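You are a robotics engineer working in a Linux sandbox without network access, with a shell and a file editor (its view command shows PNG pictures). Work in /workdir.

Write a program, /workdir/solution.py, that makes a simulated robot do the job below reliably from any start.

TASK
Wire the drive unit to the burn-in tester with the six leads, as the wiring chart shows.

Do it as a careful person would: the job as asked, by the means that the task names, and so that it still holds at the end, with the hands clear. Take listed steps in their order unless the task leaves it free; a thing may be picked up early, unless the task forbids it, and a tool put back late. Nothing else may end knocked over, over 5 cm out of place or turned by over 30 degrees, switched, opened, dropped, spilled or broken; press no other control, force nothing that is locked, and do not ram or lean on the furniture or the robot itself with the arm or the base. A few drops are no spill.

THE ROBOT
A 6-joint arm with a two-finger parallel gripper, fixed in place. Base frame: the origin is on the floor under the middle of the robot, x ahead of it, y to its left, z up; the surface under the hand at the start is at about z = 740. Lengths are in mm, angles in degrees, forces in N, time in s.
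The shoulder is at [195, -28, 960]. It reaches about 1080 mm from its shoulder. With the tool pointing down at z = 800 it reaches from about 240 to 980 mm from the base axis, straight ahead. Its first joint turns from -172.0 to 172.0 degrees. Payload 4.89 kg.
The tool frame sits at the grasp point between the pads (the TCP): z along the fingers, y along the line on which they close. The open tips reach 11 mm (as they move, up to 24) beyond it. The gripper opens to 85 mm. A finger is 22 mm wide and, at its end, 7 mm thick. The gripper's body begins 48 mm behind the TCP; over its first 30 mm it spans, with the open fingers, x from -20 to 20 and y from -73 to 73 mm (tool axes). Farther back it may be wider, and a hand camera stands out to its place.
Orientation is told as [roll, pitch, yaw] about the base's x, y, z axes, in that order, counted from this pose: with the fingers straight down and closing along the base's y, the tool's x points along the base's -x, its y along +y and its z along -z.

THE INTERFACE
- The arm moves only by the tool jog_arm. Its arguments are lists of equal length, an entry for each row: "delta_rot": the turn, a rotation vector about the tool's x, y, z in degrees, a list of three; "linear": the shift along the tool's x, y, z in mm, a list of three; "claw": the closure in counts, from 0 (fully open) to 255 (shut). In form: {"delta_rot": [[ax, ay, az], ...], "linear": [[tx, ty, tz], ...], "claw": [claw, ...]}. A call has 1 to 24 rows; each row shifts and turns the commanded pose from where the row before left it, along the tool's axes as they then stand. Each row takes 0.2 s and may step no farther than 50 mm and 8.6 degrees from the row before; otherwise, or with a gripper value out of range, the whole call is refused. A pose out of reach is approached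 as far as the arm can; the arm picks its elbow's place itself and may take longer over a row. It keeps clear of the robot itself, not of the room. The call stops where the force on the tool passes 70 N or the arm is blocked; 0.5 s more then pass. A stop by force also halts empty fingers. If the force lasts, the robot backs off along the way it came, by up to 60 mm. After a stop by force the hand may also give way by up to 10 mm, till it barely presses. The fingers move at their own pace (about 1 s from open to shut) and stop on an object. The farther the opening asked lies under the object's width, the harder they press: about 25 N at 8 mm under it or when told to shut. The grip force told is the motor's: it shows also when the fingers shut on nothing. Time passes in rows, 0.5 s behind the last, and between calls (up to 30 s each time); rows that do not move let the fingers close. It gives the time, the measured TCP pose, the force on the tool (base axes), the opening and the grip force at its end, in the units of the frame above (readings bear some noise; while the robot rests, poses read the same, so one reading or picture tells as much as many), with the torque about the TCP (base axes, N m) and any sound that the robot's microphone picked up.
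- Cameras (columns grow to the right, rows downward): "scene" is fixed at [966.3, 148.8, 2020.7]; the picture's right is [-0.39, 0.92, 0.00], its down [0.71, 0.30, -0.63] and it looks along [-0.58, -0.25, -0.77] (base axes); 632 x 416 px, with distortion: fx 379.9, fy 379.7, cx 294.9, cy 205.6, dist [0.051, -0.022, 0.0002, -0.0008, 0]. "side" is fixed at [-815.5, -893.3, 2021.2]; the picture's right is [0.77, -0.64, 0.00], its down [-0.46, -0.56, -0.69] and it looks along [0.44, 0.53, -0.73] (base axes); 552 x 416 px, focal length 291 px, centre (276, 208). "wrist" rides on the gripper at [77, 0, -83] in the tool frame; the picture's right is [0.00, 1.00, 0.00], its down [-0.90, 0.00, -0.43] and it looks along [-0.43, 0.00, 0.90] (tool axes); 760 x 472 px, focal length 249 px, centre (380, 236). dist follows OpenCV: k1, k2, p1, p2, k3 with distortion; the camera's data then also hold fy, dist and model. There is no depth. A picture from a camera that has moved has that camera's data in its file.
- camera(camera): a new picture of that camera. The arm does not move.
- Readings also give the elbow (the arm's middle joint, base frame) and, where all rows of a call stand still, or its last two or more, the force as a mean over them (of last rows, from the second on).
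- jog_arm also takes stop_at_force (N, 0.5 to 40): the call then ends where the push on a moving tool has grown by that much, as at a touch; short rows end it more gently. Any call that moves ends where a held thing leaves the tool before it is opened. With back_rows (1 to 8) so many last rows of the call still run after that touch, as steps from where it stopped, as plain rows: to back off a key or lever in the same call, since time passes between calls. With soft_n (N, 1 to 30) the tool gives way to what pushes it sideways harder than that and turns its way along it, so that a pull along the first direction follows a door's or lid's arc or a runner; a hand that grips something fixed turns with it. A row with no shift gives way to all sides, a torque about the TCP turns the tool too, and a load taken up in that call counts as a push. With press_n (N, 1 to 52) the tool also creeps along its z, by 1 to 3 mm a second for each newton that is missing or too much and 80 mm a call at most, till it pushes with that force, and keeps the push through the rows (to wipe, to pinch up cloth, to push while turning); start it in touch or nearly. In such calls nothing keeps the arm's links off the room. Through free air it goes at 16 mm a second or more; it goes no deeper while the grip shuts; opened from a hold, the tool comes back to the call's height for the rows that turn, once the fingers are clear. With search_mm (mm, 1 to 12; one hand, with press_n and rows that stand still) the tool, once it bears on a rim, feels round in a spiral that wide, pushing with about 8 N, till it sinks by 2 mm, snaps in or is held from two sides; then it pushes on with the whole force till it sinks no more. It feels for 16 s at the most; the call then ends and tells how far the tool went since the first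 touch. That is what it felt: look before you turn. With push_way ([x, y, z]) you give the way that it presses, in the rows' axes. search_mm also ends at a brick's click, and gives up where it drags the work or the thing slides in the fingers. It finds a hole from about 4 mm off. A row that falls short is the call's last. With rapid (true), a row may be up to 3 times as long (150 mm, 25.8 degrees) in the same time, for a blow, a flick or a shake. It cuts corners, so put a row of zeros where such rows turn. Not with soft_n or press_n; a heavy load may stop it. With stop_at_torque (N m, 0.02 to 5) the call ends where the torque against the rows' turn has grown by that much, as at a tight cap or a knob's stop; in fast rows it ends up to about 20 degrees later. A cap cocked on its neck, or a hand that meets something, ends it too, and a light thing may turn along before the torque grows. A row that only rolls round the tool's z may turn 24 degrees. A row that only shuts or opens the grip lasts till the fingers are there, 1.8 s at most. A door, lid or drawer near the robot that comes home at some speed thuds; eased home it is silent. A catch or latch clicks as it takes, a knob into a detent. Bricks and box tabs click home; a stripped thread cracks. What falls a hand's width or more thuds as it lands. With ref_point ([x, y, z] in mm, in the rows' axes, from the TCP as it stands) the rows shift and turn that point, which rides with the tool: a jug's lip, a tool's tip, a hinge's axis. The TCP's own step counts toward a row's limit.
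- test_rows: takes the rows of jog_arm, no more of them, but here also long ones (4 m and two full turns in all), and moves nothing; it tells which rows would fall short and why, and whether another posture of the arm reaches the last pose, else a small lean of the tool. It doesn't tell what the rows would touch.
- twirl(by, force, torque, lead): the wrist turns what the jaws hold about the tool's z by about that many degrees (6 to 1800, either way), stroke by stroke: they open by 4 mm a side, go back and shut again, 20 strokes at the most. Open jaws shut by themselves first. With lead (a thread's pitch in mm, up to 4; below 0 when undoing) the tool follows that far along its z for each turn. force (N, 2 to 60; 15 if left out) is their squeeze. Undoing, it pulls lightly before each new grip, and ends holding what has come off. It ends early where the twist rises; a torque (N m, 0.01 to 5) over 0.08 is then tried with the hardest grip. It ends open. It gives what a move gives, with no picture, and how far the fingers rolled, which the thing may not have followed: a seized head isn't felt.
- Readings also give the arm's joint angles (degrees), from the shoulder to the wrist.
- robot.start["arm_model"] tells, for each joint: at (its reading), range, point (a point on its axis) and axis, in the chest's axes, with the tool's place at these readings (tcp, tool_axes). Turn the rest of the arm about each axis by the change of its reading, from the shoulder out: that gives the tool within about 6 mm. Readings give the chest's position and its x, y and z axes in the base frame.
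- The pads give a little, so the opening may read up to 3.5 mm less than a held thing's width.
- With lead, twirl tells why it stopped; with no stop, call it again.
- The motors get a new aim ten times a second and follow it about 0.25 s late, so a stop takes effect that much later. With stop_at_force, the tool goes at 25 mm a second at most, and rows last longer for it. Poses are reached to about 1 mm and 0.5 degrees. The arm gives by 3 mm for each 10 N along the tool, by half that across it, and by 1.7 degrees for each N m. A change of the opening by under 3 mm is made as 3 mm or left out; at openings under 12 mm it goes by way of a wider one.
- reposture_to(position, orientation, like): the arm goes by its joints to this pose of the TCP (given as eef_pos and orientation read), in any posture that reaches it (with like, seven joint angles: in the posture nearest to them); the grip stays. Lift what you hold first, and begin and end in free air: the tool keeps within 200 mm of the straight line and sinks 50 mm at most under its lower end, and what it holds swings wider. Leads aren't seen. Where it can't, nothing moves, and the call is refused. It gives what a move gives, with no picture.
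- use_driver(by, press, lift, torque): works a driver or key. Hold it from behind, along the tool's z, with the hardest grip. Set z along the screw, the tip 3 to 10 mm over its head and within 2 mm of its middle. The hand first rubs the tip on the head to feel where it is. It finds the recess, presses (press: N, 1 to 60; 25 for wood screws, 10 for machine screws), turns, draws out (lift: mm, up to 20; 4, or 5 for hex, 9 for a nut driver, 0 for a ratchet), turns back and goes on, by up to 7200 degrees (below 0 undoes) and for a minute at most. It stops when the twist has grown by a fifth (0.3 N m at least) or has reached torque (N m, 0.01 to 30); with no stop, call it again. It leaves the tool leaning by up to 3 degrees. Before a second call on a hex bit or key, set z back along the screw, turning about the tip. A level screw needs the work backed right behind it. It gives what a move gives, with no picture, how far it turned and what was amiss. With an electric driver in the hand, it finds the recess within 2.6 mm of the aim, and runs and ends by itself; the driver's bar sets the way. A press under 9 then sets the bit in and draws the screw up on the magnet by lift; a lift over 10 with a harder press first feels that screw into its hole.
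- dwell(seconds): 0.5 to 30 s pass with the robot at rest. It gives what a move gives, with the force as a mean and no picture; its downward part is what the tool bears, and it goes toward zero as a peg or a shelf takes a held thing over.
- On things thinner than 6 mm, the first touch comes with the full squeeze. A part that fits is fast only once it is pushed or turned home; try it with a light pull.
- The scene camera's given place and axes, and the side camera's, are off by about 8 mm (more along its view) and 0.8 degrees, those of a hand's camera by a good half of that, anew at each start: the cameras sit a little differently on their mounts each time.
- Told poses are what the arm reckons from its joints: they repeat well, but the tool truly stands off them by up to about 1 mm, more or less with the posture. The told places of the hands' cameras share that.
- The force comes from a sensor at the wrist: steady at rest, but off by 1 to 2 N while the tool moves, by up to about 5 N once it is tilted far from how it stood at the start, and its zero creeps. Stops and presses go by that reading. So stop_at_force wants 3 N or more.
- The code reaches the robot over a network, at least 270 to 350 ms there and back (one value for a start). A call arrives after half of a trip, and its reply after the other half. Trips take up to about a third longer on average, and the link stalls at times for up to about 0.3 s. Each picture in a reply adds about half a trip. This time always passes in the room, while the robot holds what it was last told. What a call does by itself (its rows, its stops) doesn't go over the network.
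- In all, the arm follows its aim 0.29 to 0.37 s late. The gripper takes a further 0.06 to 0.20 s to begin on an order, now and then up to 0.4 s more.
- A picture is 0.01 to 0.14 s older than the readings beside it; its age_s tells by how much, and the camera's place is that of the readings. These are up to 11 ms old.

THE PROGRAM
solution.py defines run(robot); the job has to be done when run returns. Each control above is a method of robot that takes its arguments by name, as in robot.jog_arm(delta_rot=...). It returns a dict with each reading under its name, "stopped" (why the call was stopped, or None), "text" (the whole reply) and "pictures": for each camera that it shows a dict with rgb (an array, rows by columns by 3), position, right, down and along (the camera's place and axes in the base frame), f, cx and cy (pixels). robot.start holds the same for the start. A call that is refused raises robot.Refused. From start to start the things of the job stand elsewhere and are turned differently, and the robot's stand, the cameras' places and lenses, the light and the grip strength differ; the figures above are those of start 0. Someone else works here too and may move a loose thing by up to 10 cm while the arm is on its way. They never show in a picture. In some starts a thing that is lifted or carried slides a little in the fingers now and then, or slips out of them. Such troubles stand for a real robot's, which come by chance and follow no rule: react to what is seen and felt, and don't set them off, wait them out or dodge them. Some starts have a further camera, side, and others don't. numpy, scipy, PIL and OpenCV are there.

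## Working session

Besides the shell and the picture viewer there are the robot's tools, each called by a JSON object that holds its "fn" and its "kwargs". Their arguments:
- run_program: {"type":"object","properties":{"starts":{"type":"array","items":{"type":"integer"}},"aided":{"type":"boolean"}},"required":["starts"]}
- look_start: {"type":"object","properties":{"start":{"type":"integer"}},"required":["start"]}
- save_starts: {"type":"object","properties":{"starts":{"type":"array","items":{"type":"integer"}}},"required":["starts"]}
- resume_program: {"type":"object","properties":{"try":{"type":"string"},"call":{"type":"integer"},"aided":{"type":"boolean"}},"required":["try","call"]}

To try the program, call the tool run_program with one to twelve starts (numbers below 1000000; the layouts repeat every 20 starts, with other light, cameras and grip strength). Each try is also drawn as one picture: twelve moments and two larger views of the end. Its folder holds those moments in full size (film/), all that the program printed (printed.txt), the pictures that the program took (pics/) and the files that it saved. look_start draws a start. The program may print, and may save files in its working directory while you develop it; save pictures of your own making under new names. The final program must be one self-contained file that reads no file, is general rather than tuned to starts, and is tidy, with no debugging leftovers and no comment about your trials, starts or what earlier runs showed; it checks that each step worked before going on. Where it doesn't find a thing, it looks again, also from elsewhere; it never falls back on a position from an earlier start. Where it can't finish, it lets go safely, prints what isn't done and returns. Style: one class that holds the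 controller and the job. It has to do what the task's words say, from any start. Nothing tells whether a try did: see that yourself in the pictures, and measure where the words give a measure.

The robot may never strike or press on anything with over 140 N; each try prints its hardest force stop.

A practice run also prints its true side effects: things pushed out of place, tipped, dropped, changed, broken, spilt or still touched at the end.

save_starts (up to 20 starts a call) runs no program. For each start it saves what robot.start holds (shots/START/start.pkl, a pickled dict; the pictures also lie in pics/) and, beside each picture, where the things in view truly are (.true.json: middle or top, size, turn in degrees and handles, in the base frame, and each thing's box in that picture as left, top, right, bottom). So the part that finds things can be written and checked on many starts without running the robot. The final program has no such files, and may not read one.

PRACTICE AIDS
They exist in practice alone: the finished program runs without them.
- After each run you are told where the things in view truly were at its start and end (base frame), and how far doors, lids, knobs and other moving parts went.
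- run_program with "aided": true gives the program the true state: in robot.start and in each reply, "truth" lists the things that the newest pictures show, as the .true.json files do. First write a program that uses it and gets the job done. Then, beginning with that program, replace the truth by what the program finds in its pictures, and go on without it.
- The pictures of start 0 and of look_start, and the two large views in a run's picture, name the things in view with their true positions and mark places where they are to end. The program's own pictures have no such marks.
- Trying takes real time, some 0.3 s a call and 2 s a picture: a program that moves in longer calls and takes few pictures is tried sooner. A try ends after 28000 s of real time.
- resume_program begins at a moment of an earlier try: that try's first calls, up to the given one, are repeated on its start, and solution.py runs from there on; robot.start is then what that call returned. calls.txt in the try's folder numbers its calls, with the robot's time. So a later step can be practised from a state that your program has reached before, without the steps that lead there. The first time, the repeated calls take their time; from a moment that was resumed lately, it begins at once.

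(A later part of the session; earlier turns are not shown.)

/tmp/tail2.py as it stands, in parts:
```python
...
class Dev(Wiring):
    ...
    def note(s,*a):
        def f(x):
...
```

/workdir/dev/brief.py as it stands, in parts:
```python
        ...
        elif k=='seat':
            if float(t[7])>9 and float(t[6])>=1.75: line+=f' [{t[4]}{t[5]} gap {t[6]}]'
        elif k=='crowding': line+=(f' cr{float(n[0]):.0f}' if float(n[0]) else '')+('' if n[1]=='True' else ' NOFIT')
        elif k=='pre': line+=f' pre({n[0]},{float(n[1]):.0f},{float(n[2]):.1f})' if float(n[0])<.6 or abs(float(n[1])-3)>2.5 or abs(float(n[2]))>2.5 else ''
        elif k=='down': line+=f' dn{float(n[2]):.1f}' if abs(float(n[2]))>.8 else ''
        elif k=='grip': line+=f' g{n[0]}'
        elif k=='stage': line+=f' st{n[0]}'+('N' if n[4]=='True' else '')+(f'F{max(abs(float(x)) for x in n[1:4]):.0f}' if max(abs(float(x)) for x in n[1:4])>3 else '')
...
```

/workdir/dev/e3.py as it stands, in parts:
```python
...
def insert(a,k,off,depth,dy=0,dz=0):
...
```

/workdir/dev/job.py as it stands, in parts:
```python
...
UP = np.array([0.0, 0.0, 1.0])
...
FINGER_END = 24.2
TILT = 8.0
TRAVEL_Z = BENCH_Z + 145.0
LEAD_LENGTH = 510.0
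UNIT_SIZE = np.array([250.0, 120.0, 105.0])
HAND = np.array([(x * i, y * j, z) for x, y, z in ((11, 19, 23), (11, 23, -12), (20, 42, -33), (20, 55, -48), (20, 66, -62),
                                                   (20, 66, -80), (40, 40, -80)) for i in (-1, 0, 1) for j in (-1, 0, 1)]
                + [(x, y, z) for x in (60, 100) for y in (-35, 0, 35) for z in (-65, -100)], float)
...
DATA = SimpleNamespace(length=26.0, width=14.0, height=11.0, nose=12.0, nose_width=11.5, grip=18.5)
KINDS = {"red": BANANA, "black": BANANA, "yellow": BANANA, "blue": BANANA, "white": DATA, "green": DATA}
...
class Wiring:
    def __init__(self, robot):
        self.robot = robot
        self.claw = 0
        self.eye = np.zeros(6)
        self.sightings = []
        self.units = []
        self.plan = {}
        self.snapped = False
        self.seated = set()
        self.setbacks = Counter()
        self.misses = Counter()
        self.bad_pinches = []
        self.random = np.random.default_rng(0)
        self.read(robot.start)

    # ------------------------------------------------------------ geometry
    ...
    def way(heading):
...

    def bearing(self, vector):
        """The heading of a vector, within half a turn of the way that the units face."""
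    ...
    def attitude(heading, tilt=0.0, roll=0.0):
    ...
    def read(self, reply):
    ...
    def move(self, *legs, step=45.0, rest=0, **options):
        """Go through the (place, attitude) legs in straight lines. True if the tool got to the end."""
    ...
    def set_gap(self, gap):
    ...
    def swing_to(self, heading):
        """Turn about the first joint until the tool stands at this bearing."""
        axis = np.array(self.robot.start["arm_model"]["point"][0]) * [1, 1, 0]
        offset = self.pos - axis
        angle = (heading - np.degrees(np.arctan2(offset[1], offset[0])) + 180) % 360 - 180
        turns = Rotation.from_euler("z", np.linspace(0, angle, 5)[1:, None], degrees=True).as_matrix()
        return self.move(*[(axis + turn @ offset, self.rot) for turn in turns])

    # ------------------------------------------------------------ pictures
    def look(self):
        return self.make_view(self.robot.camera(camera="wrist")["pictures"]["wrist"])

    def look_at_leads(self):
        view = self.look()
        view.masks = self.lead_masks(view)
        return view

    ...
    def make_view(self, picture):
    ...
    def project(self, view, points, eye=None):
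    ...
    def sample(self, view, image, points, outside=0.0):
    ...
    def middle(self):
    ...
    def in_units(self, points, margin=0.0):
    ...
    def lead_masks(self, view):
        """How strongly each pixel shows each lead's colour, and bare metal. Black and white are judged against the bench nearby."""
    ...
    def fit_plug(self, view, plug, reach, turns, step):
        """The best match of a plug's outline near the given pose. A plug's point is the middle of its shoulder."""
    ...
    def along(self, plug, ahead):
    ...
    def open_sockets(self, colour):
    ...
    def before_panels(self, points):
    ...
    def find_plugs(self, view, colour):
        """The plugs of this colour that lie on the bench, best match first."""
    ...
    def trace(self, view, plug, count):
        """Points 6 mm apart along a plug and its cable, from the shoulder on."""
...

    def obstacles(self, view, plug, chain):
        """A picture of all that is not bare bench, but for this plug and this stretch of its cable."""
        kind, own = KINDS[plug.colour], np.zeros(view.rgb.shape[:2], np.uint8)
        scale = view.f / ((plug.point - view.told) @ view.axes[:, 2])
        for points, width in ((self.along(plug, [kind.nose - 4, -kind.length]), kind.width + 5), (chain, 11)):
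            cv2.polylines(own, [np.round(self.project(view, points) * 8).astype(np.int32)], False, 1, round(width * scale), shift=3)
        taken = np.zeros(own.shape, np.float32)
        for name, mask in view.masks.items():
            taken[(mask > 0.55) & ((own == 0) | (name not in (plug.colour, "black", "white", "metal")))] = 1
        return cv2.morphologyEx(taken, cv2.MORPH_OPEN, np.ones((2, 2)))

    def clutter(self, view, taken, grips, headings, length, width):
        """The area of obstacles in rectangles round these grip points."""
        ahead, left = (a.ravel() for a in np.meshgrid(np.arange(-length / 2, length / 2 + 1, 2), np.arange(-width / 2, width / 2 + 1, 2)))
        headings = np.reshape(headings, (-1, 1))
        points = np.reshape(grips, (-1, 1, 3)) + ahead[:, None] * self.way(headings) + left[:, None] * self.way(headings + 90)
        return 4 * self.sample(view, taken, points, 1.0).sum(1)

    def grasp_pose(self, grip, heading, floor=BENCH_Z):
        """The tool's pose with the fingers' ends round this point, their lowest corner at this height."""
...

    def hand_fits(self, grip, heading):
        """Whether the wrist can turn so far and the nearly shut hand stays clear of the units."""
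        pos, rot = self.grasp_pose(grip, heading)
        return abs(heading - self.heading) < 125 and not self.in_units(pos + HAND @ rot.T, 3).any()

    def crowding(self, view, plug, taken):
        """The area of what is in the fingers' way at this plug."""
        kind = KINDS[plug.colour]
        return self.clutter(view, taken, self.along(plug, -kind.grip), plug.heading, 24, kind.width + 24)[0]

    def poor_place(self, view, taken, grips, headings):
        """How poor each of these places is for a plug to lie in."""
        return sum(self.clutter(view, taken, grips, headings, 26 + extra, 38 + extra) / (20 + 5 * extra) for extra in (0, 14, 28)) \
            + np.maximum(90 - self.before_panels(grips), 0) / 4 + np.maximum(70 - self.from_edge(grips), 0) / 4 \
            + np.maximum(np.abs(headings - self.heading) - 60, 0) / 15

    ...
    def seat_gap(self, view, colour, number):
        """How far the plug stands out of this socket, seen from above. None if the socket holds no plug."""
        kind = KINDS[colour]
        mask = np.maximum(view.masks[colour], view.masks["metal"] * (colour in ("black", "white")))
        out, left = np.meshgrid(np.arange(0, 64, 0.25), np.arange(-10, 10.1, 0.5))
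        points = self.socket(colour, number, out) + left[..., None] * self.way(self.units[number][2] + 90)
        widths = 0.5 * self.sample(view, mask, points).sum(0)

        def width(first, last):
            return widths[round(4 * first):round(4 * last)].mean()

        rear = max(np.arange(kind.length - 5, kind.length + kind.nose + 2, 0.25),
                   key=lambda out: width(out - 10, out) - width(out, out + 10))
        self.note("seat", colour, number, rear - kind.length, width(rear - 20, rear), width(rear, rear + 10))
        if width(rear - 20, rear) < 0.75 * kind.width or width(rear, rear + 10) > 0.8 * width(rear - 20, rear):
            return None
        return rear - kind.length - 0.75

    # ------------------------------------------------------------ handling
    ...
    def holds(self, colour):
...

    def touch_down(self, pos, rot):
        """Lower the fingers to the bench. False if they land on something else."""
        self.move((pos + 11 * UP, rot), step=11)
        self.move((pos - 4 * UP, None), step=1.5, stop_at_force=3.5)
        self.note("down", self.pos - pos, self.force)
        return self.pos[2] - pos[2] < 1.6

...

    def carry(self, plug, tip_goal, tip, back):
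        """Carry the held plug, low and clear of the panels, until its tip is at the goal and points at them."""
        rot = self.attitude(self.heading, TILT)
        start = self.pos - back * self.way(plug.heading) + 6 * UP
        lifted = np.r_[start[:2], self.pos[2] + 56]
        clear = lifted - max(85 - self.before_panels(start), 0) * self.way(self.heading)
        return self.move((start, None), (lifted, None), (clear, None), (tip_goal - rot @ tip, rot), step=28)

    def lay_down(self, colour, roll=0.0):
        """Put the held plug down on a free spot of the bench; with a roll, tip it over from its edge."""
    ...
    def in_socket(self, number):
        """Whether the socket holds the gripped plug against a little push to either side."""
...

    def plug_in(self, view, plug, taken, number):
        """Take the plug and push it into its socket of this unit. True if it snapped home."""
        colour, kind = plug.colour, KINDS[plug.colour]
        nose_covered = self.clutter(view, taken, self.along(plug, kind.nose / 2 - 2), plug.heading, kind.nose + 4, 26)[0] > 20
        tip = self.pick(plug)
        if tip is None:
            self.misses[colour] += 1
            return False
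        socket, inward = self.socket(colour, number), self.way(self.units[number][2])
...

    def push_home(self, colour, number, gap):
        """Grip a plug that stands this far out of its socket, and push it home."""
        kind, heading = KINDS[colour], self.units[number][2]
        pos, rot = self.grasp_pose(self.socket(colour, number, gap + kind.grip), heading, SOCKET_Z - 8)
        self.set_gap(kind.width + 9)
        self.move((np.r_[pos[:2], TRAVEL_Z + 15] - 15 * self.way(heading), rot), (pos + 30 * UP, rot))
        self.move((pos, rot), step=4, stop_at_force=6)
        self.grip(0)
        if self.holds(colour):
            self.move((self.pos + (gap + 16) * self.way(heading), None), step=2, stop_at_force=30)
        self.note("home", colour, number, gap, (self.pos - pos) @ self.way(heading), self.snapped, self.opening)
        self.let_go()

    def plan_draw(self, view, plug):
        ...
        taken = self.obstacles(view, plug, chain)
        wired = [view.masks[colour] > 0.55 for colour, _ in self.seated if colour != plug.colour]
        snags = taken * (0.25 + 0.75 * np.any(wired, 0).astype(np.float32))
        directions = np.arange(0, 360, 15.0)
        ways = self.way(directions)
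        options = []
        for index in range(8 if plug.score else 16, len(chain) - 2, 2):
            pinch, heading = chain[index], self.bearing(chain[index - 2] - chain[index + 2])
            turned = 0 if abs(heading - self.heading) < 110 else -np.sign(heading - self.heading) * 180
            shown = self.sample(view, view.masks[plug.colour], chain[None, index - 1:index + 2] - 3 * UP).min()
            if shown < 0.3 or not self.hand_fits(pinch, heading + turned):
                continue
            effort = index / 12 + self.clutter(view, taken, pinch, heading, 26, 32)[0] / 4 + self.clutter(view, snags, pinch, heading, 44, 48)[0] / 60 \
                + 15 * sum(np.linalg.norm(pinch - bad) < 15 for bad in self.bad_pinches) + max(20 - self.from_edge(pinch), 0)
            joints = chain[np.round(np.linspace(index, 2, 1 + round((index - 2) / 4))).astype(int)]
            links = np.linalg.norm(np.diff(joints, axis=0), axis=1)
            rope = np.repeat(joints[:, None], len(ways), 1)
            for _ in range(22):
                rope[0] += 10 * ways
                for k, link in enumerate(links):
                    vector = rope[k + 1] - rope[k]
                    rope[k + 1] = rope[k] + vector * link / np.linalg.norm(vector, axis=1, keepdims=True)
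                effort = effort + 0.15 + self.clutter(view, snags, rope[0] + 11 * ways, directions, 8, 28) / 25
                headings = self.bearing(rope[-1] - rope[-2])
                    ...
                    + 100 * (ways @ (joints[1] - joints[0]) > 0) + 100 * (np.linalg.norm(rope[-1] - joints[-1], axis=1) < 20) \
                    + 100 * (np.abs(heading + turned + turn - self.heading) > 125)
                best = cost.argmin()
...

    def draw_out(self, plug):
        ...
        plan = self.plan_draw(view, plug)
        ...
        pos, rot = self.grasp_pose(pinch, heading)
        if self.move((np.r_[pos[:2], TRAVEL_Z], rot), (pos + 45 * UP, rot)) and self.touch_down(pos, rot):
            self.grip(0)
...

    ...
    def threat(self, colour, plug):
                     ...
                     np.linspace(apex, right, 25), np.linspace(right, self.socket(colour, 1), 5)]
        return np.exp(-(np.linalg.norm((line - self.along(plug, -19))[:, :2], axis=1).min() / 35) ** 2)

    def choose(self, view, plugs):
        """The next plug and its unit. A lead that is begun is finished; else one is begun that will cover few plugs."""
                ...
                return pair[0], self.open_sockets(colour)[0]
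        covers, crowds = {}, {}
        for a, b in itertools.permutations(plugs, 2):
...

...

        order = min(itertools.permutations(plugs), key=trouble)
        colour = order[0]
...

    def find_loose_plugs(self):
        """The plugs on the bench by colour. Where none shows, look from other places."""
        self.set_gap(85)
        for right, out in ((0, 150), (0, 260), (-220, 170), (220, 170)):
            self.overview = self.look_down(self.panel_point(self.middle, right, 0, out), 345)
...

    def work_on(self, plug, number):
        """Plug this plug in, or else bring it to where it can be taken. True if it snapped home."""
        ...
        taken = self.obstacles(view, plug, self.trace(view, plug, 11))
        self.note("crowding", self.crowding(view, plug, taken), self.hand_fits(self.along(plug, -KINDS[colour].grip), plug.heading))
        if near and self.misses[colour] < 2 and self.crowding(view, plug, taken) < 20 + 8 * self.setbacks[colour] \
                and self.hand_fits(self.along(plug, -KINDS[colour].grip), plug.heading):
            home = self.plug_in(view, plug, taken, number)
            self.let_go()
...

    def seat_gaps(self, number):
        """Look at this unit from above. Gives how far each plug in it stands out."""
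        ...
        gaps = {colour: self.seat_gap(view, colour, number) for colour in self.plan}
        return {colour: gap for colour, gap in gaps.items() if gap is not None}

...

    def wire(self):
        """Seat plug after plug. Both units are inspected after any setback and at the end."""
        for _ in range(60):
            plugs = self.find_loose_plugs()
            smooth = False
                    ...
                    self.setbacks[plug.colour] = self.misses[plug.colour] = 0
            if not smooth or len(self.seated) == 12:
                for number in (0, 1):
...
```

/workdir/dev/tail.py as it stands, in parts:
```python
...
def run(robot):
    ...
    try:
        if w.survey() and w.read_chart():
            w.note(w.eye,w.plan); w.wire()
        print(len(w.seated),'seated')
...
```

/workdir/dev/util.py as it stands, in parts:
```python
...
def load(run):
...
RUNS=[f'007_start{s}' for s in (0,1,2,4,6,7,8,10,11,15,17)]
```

View /workdir/pics/t1.png

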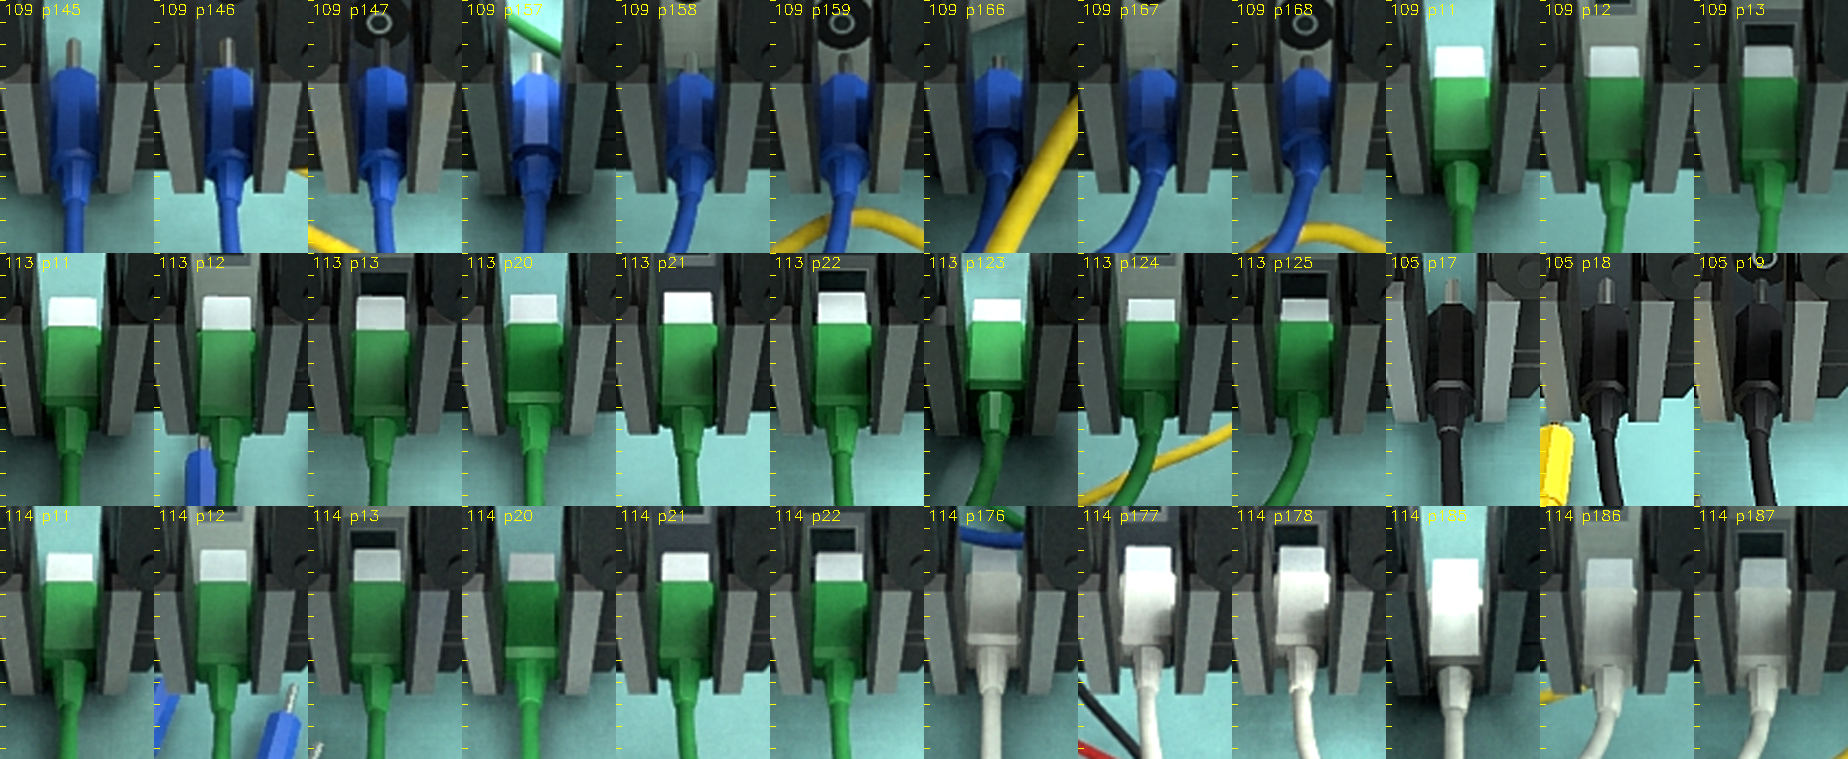

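```bash
cd /workdir/dev && python3 - <<'E'
s=open('job.py').read()
def rep(a,b,n=1):
    global s
    assert s.count(a)>=1,a
    s=s.replace(a,b)
def between(a,b,new):
    global s
    i=s.index(a); j=s.index(b,i); s=s[:i]+new+s[j:]
rep('''        self.read(robot.start)
''','''        self.current = None
        arm = robot.start["arm_model"]
        self.pivot = np.array(arm["point"][0]) * [1, 1, 0]
        self.arm_offset = (np.array(arm["point"][6]) - self.pivot) @ arm["axis"][1]
        self.read(robot.start)
''')
between('        axis = np.array(self.robot.start["arm_model"]','    # ------------------------------------------------------------ pictures','''        offset = self.pos - self.pivot
        angle = (heading - np.degrees(np.arctan2(offset[1], offset[0])) + 180) % 360 - 180
        turns = Rotation.from_euler("z", np.linspace(0, angle, 5)[1:, None], degrees=True).as_matrix()
        return self.move(*[(self.pivot + turn @ offset, self.rot) for turn in turns])

    def wrist_turns(self, points, headings):
        """Whether the wrist can turn to these headings with the tool over these points."""
        offset = points - self.pivot
        first_joint = self.bearing(offset) - np.degrees(self.arm_offset / np.linalg.norm(offset[..., :2], axis=-1))
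        return (np.abs(headings - first_joint) < 164) & (np.abs(headings - self.heading) < 165)

''')
between('    def obstacles(self','    def clutter(self','''    def pixels_across(self, view, point, width):
        return max(round(width * view.f / ((point - view.told) @ view.axes[:, 2])), 1)

    def paint(self, view, image, points, width):
        pixels = np.round(self.project(view, points) * 8).astype(np.int32)
        cv2.polylines(image, [pixels], False, 1, self.pixels_across(view, points[0], width), shift=3)

    def obstacles(self, view, plug, chain):
        """A picture of all that is not bare bench, but for this plug and this stretch of its cable."""
        kind, own = KINDS[plug.colour], np.zeros(view.rgb.shape[:2], np.uint8)
        self.paint(view, own, self.along(plug, [kind.nose - 4, -kind.length]), kind.width + 5)
        self.paint(view, own, chain, 11)
        taken = np.zeros(own.shape, np.float32)
        for name, mask in view.masks.items():
            taken[(mask > 0.55) & ((own == 0) | (name not in (plug.colour, "black", "white", "metal")))] = 1
        return cv2.morphologyEx(taken, cv2.MORPH_OPEN, np.ones((2, 2)))

    @staticmethod
    def body_mask(view, colour):
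        """A colour's mask with the gloss of black and the shade of white filled in."""
        return np.maximum(view.masks[colour], view.masks["metal"] * (colour in ("black", "white")))

''')
between('    def hand_fits(self','    def crowding(self','''    def hand_fits(self, grip, heading):
        """Whether the wrist can turn so far, and the nearly shut hand stays clear of the units and their plugs."""
        pos, rot = self.grasp_pose(grip, heading)
        plugs = np.reshape([self.socket(*seat, out) for seat in self.seated for out in (8, 22, 36)], (-1, 3))
        return self.wrist_turns(grip, heading) and not self.in_units(pos + HAND @ rot.T, 3).any() \\
            and not np.all(np.abs((plugs - pos) @ rot[:, :2]) < (19, 31), axis=1).any()

''')
rep('''    def poor_place(self''','''    def can_take(self, view, plug, taken):
        """Whether nothing lies over this plug, and nothing beside it is too tall for the fingers to pass over."""
        kind = KINDS[plug.colour]
        grip = self.along(plug, -kind.grip)
        size = self.pixels_across(view, grip, 10)
        tall = cv2.morphologyEx(taken, cv2.MORPH_OPEN, cv2.getStructuringElement(cv2.MORPH_ELLIPSE, (size, size)))
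        for other in itertools.chain(*self.loose.values()):
            if other.score and np.linalg.norm(self.along(other, -14) - self.along(plug, -14)) > 8:
                self.paint(view, tall, self.along(other, [KINDS[other.colour].nose - 2, -KINDS[other.colour].length]), 5)
        covered = (self.body_mask(view, plug.colour) < 0.3).astype(np.float32)
        area = self.crowding(view, plug, tall) + self.clutter(view, covered, self.along(plug, -15), plug.heading, 20, 6)[0]
        if self.seated and self.before_panels(grip) < 120:
            area += self.clutter(view, taken, grip, plug.heading, 24, kind.width + 6)[0] / 2
        self.note("blocked", area, self.crowding(view, plug, taken), self.hand_fits(grip, plug.heading))
        return area < 14 + 4 * self.setbacks[plug.colour] and self.hand_fits(grip, plug.heading)

    def poor_place(self''')
rep("np.maximum(np.abs(headings - self.heading) - 60, 0) / 15","np.maximum(np.abs(headings - self.heading) - 75, 0) / 20")
rep('''        mask = np.maximum(view.masks[colour], view.masks["metal"] * (colour in ("black", "white")))
''','')
rep("widths = 0.5 * self.sample(view, mask, points).sum(0)","widths = 0.5 * self.sample(view, self.body_mask(view, colour), points).sum(0)")
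rep("        return rear - kind.length - 0.75\n","        return rear - kind.length\n")
between('    def touch_down(self','    def carry(self','''    def lower(self, pos, rot, height):
        """Lower the fingers to this height over the bench. False if they land on something else."""
        self.move((pos + 12 * UP, rot), step=11)
        self.move((pos + (height or -4) * UP, None), step=1.5, stop_at_force=3.5)
        self.note("down", self.pos - pos - height * UP, self.force)
        return self.pos[2] - pos[2] < height + 1.6

    def pick(self, plug, height):
        """Take a plug by its body, the fingers so high over the bench. Gives its tip in the camera's frame, or None."""
        kind = KINDS[plug.colour]
        self.set_gap(kind.width + 8)
        pos, rot = self.grasp_pose(self.along(plug, -kind.grip), plug.heading)
        if not self.move((np.r_[pos[:2], TRAVEL_Z], rot), (pos + 25 * UP, rot)):
            return None
        view = self.look_at_leads()
        seen = self.fit_plug(view, plug, 12, range(-6, 7), 0.5)
        left = (self.along(seen, -kind.grip) - view.told) @ view.axes[:, 0]
        ahead = (seen.point - plug.point) @ self.way(plug.heading)
        self.note("pre", seen.score, ahead, left, seen.heading - plug.heading)
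        if seen.score < 0.55 * plug.score or abs(left) > 4.5 or not -4 < ahead < 11.5:
            return None
        if not self.lower(np.r_[self.pos[:2], pos[2]] + left * view.axes[:, 0], rot, height):
            return None
        self.grip(0)
        view = self.look()
        self.note("grip", self.opening, self.force, height)
        if kind is DATA and abs(self.opening - kind.height) < 1:
            self.lay_down(plug.colour, self.random.choice((-55, 55)))
            return None
        if not self.holds(plug.colour):
            return None
        return (self.along(plug, kind.nose) - view.told) @ view.axes * [0, 1, 1]

''')
between('    def plug_in(self','    def push_home(self','''    def insert(self, colour, number, touch):
        """Push the held plug in, feeling for the hole and rocking it where it sticks. True if the socket holds it."""
        inward = self.way(self.units[number][2])
        press = dict(press_n=22, push_way=(self.rot.T @ inward).tolist())
        self.snapped = False
        self.move((touch - 7 * inward, None), step=3)
        self.move((self.pos + (KINDS[colour].nose + 20) * inward, None), step=2, stop_at_force=20)
        self.note("push", (self.pos - touch) @ inward, self.snapped, self.opening, self.force)
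        if self.holds(colour) and not self.snapped and (self.pos - touch) @ inward < 4:
            self.move(rest=4, search_mm=8, **press)
            self.note("search", (self.pos - touch) @ inward, self.snapped, self.opening, self.pos - touch)
        for height in (0, -3, 3, 0):
            if self.snapped or not self.holds(colour) or (self.pos - touch) @ inward < 2.5:
                break
            self.move((np.r_[self.pos[:2], touch[2] + height], None), step=0.6, rest=2, **press)
            self.note("rock", (self.pos - touch) @ inward, self.snapped, self.opening, self.force)
        return self.snapped or (self.holds(colour) and (self.pos - touch) @ inward > 6 and self.in_socket(number))

    def plug_in(self, view, plug, taken, number):
        """Take the plug and push it into its socket of this unit. True if it snapped home."""
        colour, kind = plug.colour, KINDS[plug.colour]
        nose_covered = self.clutter(view, taken, self.along(plug, kind.nose / 2 - 2), plug.heading, kind.nose + 4, 26)[0] > 20
        tip = self.pick(plug, OVER_CABLES if self.crowding(view, plug, taken) > 8 else 0.0)
        if tip is None:
            self.misses[colour] += 1
            return False
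        socket, inward = self.socket(colour, number), self.way(self.units[number][2])
        rot = self.attitude(self.units[number][2], TILT)
        in_tool = self.rot.T @ (self.along(plug, kind.nose) - self.pos) * [1, 0, 1]
        arrived = self.carry(plug, socket - 65 * inward + 22 * UP, in_tool, 24 * nose_covered)
        self.look()  # dev
        self.note("stage", self.opening, self.force, nose_covered)
        front = socket - rot @ in_tool - 10 * inward
        if arrived and self.holds(colour) and self.move((front - 3 * inward + 18 * UP, rot), (front, rot), step=20):
            view = self.look()
            touch = self.pos + socket - (view.told + view.axes @ tip)
            self.note("front", self.opening, self.force, touch - front - 10 * inward)
            if self.insert(colour, number, touch):
                return self.snapped and (self.pos - touch) @ inward > kind.nose - 3
        if self.opening > 3:
            self.lay_down(colour)
        return False

''')
rep("TILT = 8.0\n","TILT = 8.0\nOVER_CABLES = 4.3\n")
rep("turned = 0 if abs(heading - self.heading) < 110 else","turned = 0 if abs(heading - self.heading) < 100 else")
rep("+ 100 * (np.abs(heading + turned + turn - self.heading) > 125)","+ 100 * ~self.wrist_turns(rope[0], heading + turned + turn)")
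rep("self.touch_down(pos, rot):","self.lower(pos, rot, 0.0):")
rep("effort = index / 12 +","effort = index / 12 + max(index - 22, 0) / 6 +")
rep("/ 35) ** 2)","/ 30) ** 2)")
between('    def choose(self','        covers, crowds','''    def choose_lead(self, view):
        """The lead to work on: one that is begun, or else one that will cover few plugs. A stubborn one waits."""
        patience = min(self.setbacks[colour] // 5 for colour in self.loose)
        plugs = {colour: pair for colour, pair in self.loose.items() if self.setbacks[colour] // 5 == patience}
        if self.current in plugs:
            return self.current
        for colour, pair in plugs.items():
            if len(pair) == 1:
                return colour
''')
between('        order = min(itertools.permutations(plugs)','    def find_loose_plugs','''        return min(itertools.permutations(plugs), key=trouble)[0]

    def choose_plug(self, view, colour):
        """The plug to take and its unit. The plug with the longer way goes first, so that the lead does not cross itself."""
        pair = self.loose[colour]
        if len(pair) == 1:
            return pair[0], self.open_sockets(colour)[0]
        facing = sum(self.way(plug.heading) for plug in pair) + 0.5 * self.way(self.heading)
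        pair = sorted(pair, key=lambda plug: np.cross(plug.point, facing)[2])
        first, second = sorted((0, 1), key=lambda n: -np.linalg.norm(self.socket(colour, n) - pair[1 - n].point))
        free = [self.can_take(view, plug, self.obstacles(view, plug, self.trace(view, plug, 11))) for plug in pair]
        outward = (self.socket(colour, second) - pair[first].point) @ (self.socket(colour, second) - self.socket(colour, first))
        number = second if free[second] and not free[first] and outward > 0 else first
        return pair[number], number

''')
rep("for right, out in ((0, 150), (0, 260), (-220, 170), (220, 170)):","for right, out in ((0, 160), (0, 260), (-220, 170), (220, 170)):")
between('        self.note("crowding", self.crowding','            home = self.plug_in','''        if near and self.misses[colour] < 2 and self.can_take(view, plug, taken):
''')
between('        return {colour: gap for colour, gap in gaps.items() if gap is not None}','    def wire(self','''        gaps = {colour: gap for colour, gap in gaps.items() if gap is not None}
        home = np.clip(min(gaps.values(), default=0), 0.25, 1.25)
        return {colour: gap - home for colour, gap in gaps.items()}

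    def inspect(self, number):
        """Push home the plugs that stand out of this unit, and note which then sit home."""
        gaps = self.seat_gaps(number)
        proud = [colour for colour, gap in gaps.items() if gap > 1.2]
        for colour in proud:
            self.push_home(colour, number, gaps[colour])
        if proud:
            gaps = self.seat_gaps(number)
        self.seated -= {(colour, number) for colour in self.plan}
        self.seated |= {(colour, number) for colour, gap in gaps.items() if gap < 2.2}

''')
between('            plugs = self.find_loose_plugs()','            if not smooth or','''            self.loose = self.find_loose_plugs()
            smooth = False
            if self.loose:
                colour = self.current = self.choose_lead(self.overview)
                plug, number = self.choose_plug(self.overview, colour)
                smooth = self.work_on(plug, number)
                self.setbacks[colour] += 1
                if smooth:
                    self.seated.add((colour, number))
                    self.setbacks[colour] = self.misses[colour] = 0
''')
open('job.py','w').write(s)
s=open('brief.py').read()
s=s.replace("elif k=='crowding': line+=(f' cr{float(n[0]):.0f}' if float(n[0]) else '')+('' if n[1]=='True' else ' NOFIT')","""elif k=='blocked':
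            if line and line.split()[1]==t[1]: line+=(f' bl{float(n[0]):.0f}/{float(n[1]):.0f}' if float(n[0])+float(n[1]) else '')+('' if n[2]=='True' else ' NOFIT')
        elif k=='rock': line+=f' rock{float(n[0]):.1f}'+('+' if n[1]=='True' else '-')""")
s=s.replace("line+=f' g{n[0]}'","line+=f' g{n[0]}'+('H' if float(n[4]) else '')").replace("float(t[6])>=1.75","float(t[6])>=2.25")
open('brief.py','w').write(s)
E
cat > exp.py <<'E'

def experiment(w):
    global TILT
    pick=w.pick
    for c,n,height,pitch in [('green',1,4.3,0),('green',0,4.3,12),('red',0,4.3,0),('red',1,4.3,12),('blue',0,5.5,0),('blue',1,0,14),('black',1,4.3,-10),('black',0,4.3,0),('white',0,5.5,0),('white',1,0,-10)]:
        w.loose=w.find_loose_plugs(); p,n=w.choose_plug(w.overview,c)
        def pk(plug,h):
            global TILT
            TILT=8.0+pitch
            r=pick(plug,height+abs(pitch)*0.05); TILT=8.0
            if r is not None and pitch:
                g=w.along(plug,-KINDS[c].grip); rot=w.attitude(plug.heading,8); R=rot@w.rot.T
                w.move((g+R@(w.pos-g)+8*UP,rot)); v=w.look()
                r=(w.along(plug,KINDS[c].nose)+8*UP-v.told)@v.axes*[0,1,1]
                w.along=lambda pl,a,f=w.along: f(pl,a)+8*UP
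            return r
        w.pick=pk
        ok=w.work_on(p,n); w.__dict__.pop('along',None)
        if ok: w.seated.add((c,n))
        else: w.inspect(n)
    w.inspect(0); w.inspect(1)
E
sed 's/w.note(w.eye,w.plan); w.wire()/w.note(w.eye,w.plan); experiment(w)/' tail.py > /tmp/tail2.py; cat job.py exp.py /tmp/tail2.py > ../solution.py
cat > t3.py <<'E'
from util import *
J.Wiring.note=lambda s,*a: print(f'{a[1]:.0f}/{a[2]:.0f}',end=' ')
for r,i in [(r,7) for r in RUNS[:6]]+[('012_start109',p) for p in (20,32,44,62,82,136,148)]:
    w,D=load(r); w.seated=set(D['log'][i].get('seated',()))
    w.plan={'red': (0, 1), 'yellow': (3, 5), 'green': (5, 3), 'blue': (4, 2), 'black': (1, 0), 'white': (2, 4)}
    w.edge=w.middle[:2]@w.way(w.heading)[:2]-350
    v=w.make_view(D['log'][i]['pic'])
    v.masks=w.lead_masks(v)
    w.loose=P={c:w.find_plugs(v,c) for c in J.KINDS if w.open_sockets(c)}
    print(r,i,end=': ')
    for c in P:
        print(c,end=' ')
        for p in P[c]: w.can_take(v,p,w.obstacles(v,p,w.trace(v,p,11)))
    c=w.choose_lead(v); print('->',c,w.choose_plug(v,c)[1],round(w.arm_offset))
E
python3 t3.py
```

```text
007_start0 7: red 0/98 0/0 black 0/0 0/0 yellow 0/0 0/0 blue 0/0 0/0 white 0/0 0/140 green 0/0 0/0 0/98 0/0 -> red 0 134
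007_start1 7: red 0/0 0/0 black 0/0 0/0 yellow 0/0 0/0 blue 0/0 0/20 white 0/0 0/0 green 0/0 0/0 0/0 0/0 -> black 1 134
007_start2 7: red 0/0 0/0 black 0/0 0/0 yellow 0/0 0/115 blue 0/0 0/0 white 0/0 0/0 green 0/0 0/0 0/0 0/0 -> black 1 134
007_start4 7: red 0/0 0/0 black 0/0 0/0 yellow 0/0 0/0 blue 0/0 0/0 white 0/6 0/0 green 0/0 0/0 0/0 0/0 -> green 1 134
007_start6 7: red 0/0 0/0 black 0/9 0/0 yellow 0/0 0/0 blue 0/0 0/9 white 0/0 0/0 green 0/0 0/0 0/0 0/0 -> red 0 134
007_start7 7: red 0/0 0/0 black 0/0 0/0 yellow 0/0 0/0 blue 0/0 0/18 white 0/0 0/0 green 0/0 0/0 0/0 0/0 -> black 1 134
012_start109 20: red 0/0 47/264 black 0/0 0/0 yellow 0/0 27/106 blue 0/0 0/0 white 0/0 0/49 0/0 0/0 -> black 1 134
012_start109 32: red 0/2 55/425 black 0/0 yellow 26/121 3/114 blue 0/0 0/0 white 0/8 0/59 -> black 0 134
012_start109 44: red 0/0 0/60 yellow 0/0 0/44 blue 0/0 0/0 white 0/0 0/77 0/60 0/0 -> red 0 134
012_start109 62: red 0/0 152/160 yellow 0/85 117/143 blue 16/168 214/374 white 0/20 0/83 117/143 0/85 -> yellow 1 134
012_start109 82: red 16/73 yellow 0/0 0/64 blue 0/169 white 0/0 0/9 -> red 1 134
012_start109 136: blue 207/280 114/188 white 0/0 0/7 207/280 114/188 -> blue 0 134
012_start109 148: blue 0/95 white 316/309 143/226 -> blue 1 134
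```

{"fn": "run_program", "kwargs": {"starts": [4]}}

```text
start 4: the program ran to its end; ended at 451 s after 229 calls; force stops 0; side effects: none; picture: runs/013_start4/film.png
truly, at the start (base frame, mm): red test lead middle [343.0, -400.0, 742.0]; red test plug middle [441.0, -499.0, 746.0], turned -144.0 degrees; red test plug middle [405.0, -525.0, 746.0], turned -144.0 degrees; black test lead middle [610.0, -240.0, 742.0]; black test plug middle [669.0, -366.0, 746.0], turned -164.0 degrees; black test plug middle [627.0, -378.0, 746.0], turned -164.0 degrees; white test lead middle [169.0, -704.0, 742.0]; white test plug middle [295.0, -762.0, 745.0], turned -124.0 degrees; white test plug middle [270.0, -799.0, 745.0], turned -124.0 degrees; yellow test lead middle [528.0, -324.0, 742.0]; yellow test plug middle [604.0, -442.0, 746.0], turned -156.0 degrees; yellow test plug middle [563.0, -459.0, 746.0], turned -156.0 degrees; blue test lead middle [249.0, -584.0, 742.0]; blue test plug middle [371.0, -652.0, 746.0], turned -128.0 degrees; blue test plug middle [344.0, -687.0, 746.0], turned -128.0 degrees; green test lead middle [447.0, -426.0, 742.0]
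truly, at the end (base frame, mm): red test lead middle [521.0, -478.0, 749.0]; red test plug middle [466.0, -688.0, 747.0], turned 167.0 degrees; black test lead middle [489.0, -400.0, 745.0]; black test plug middle [434.0, -582.0, 746.0], turned -176.0 degrees; white test lead middle [476.0, -482.0, 754.0]; white test plug middle [662.0, -502.0, 780.0], turned -135.0 degrees; white test plug middle [332.0, -636.0, 746.0], turned 143.0 degrees; yellow test lead middle [528.0, -324.0, 742.0]; yellow test plug middle [604.0, -442.0, 746.0], turned -156.0 degrees; yellow test plug middle [563.0, -460.0, 746.0], turned -156.0 degrees; blue test lead middle [356.0, -495.0, 743.0]; blue test plug middle [520.0, -481.0, 747.0], turned -122.0 degrees; blue test plug middle [353.0, -677.0, 746.0], turned -178.0 degrees; green test lead middle [424.0, -567.0, 755.0]; green test plug middle [585.0, -578.0, 780.0], turned -135.0 degrees; green test plug middle [431.0, -733.0, 780.0], turned -135.0 degrees
3 seated
```

```bash
cd /workdir/dev && python3 brief.py 013_start4 | head -100; wc -l job.py; cat exp.py; cat tail.py
```

```text
== 013_start4

31s p9 c19 green1 h0 s0.81/0.88 bl0/2 g14.1H st14.1 push11.6+
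62s p15 c37 green0 h27 s0.81/0.89 g14.1H st14.1 push0.5- SEARCH 3.82 False 14.1 [4.02 -1.38 6.8] rock7.1- rock13.5+
119s p22 c60 red0 h-10 s0.83/0.90 bl0/32 g11.2H st9.6N LAY down red [689.3 -294.6 765.5] 2.17 0.00
150s p28 c78 red1 h-61 s0.80/0.88 bl0/68 g11.2H st11.2 push1.4- SEARCH 25.9 False 11.2 [18.5 -18.1 0.75] rock25.9- rock26.0- rock26.1- rock26.0- WIGGLE [True True] -5.2
208s p36 c108 blue0 h5 s0.73/0.88 bl0/34 g10.4H
230s p41 c122 blue0 h2 s0.74/0.88 bl0/30 g12.5H st12.5N push1.4- SEARCH 26.6 False 12.5 [19.6 -17.9 0.03] rock26.5- rock26.4- rock26.5- rock26.5- WIGGLE [True False] -5.4 LAY down blue [511.0 -472.7 765.5] 2.44 0.00
299s p49 c154 black1 h-28 s0.71/0.66 bl0/83 g11.5H st11.5 push1.1- SEARCH 1.06 False 11.5 [5.2 3.70 0.74] LAY down black [426.1 -557.5 765.5] 1.83 0.00
357s p57 c179 black1 h-32 s0.76/0.79 g11.2H STOP stopped in row 3: the held thing left the tool; the commanded pose is  st0.00
384s p63 c195 white0 h8 s0.82/0.90 g14.1H st14.1 push12.6+
418s p69 c213 white1 h-70 s0.83/0.90 bl161/225 DRAW 8.6 PINCH 2.40 drawn 2.40
937 job.py

def experiment(w):
    global TILT
    pick=w.pick
    for c,n,height,pitch in [('green',1,4.3,0),('green',0,4.3,12),('red',0,4.3,0),('red',1,4.3,12),('blue',0,5.5,0),('blue',1,0,14),('black',1,4.3,-10),('black',0,4.3,0),('white',0,5.5,0),('white',1,0,-10)]:
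        w.loose=w.find_loose_plugs(); p,n=w.choose_plug(w.overview,c)
        def pk(plug,h):
            global TILT
            TILT=8.0+pitch
            r=pick(plug,height+abs(pitch)*0.05); TILT=8.0
            if r is not None and pitch:
                g=w.along(plug,-KINDS[c].grip); rot=w.attitude(plug.heading,8); R=rot@w.rot.T
                w.move((g+R@(w.pos-g)+8*UP,rot)); v=w.look()
                r=(w.along(plug,KINDS[c].nose)+8*UP-v.told)@v.axes*[0,1,1]
                w.along=lambda pl,a,f=w.along: f(pl,a)+8*UP
            return r
        w.pick=pk
        ok=w.work_on(p,n); w.__dict__.pop('along',None)
        if ok: w.seated.add((c,n))
        else: w.inspect(n)
    w.inspect(0); w.inspect(1)


import pickle, traceback
class Dev(Wiring):
    def __init__(s,r):
        s.log=[]; s.notes=[]; s.calls=0; super().__init__(r)
    def read(s,reply):
        s.calls+=1; super().read(reply)
    last_truth=None
    def look(s):
        r=s.robot.camera(camera='wrist'); s.last_truth=r.get('truth'); return s.make_view(r['pictures']['wrist'])
    def make_view(s,pic):
        s.log.append(dict(pic=pic,p=s.pos,R=s.rot,opening=s.opening,truth=s.last_truth,seated=set(s.seated),t=s.reply['time_s'],call=s.calls+len(s.log))); return super().make_view(pic)
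    def note(s,*a):
        def f(x):
            if isinstance(x,(float,np.floating)): return f'{x:.2f}' if abs(x)<5 else f'{x:.1f}'
            if isinstance(x,(list,tuple,np.ndarray)): return '['+' '.join(f(y) for y in x)+']'
            return str(x)
        s.notes.append(f"{s.reply['time_s']:.0f}s p{len(s.log)-1} c{s.calls+len(s.log)-2} "+' '.join(f(x) for x in a))
def run(robot):
    w=Dev(robot)
    try:
        if w.survey() and w.read_chart():
            w.note(w.eye,w.plan); w.wire()
        print(len(w.seated),'seated')
    except Exception: traceback.print_exc()
    finally:
        open('notes.txt','w').write('\n'.join(w.notes)+'\n')
        pickle.dump(dict(log=w.log,eye=w.eye,units=w.units,plan=w.plan),open('log.pkl','wb'))
```

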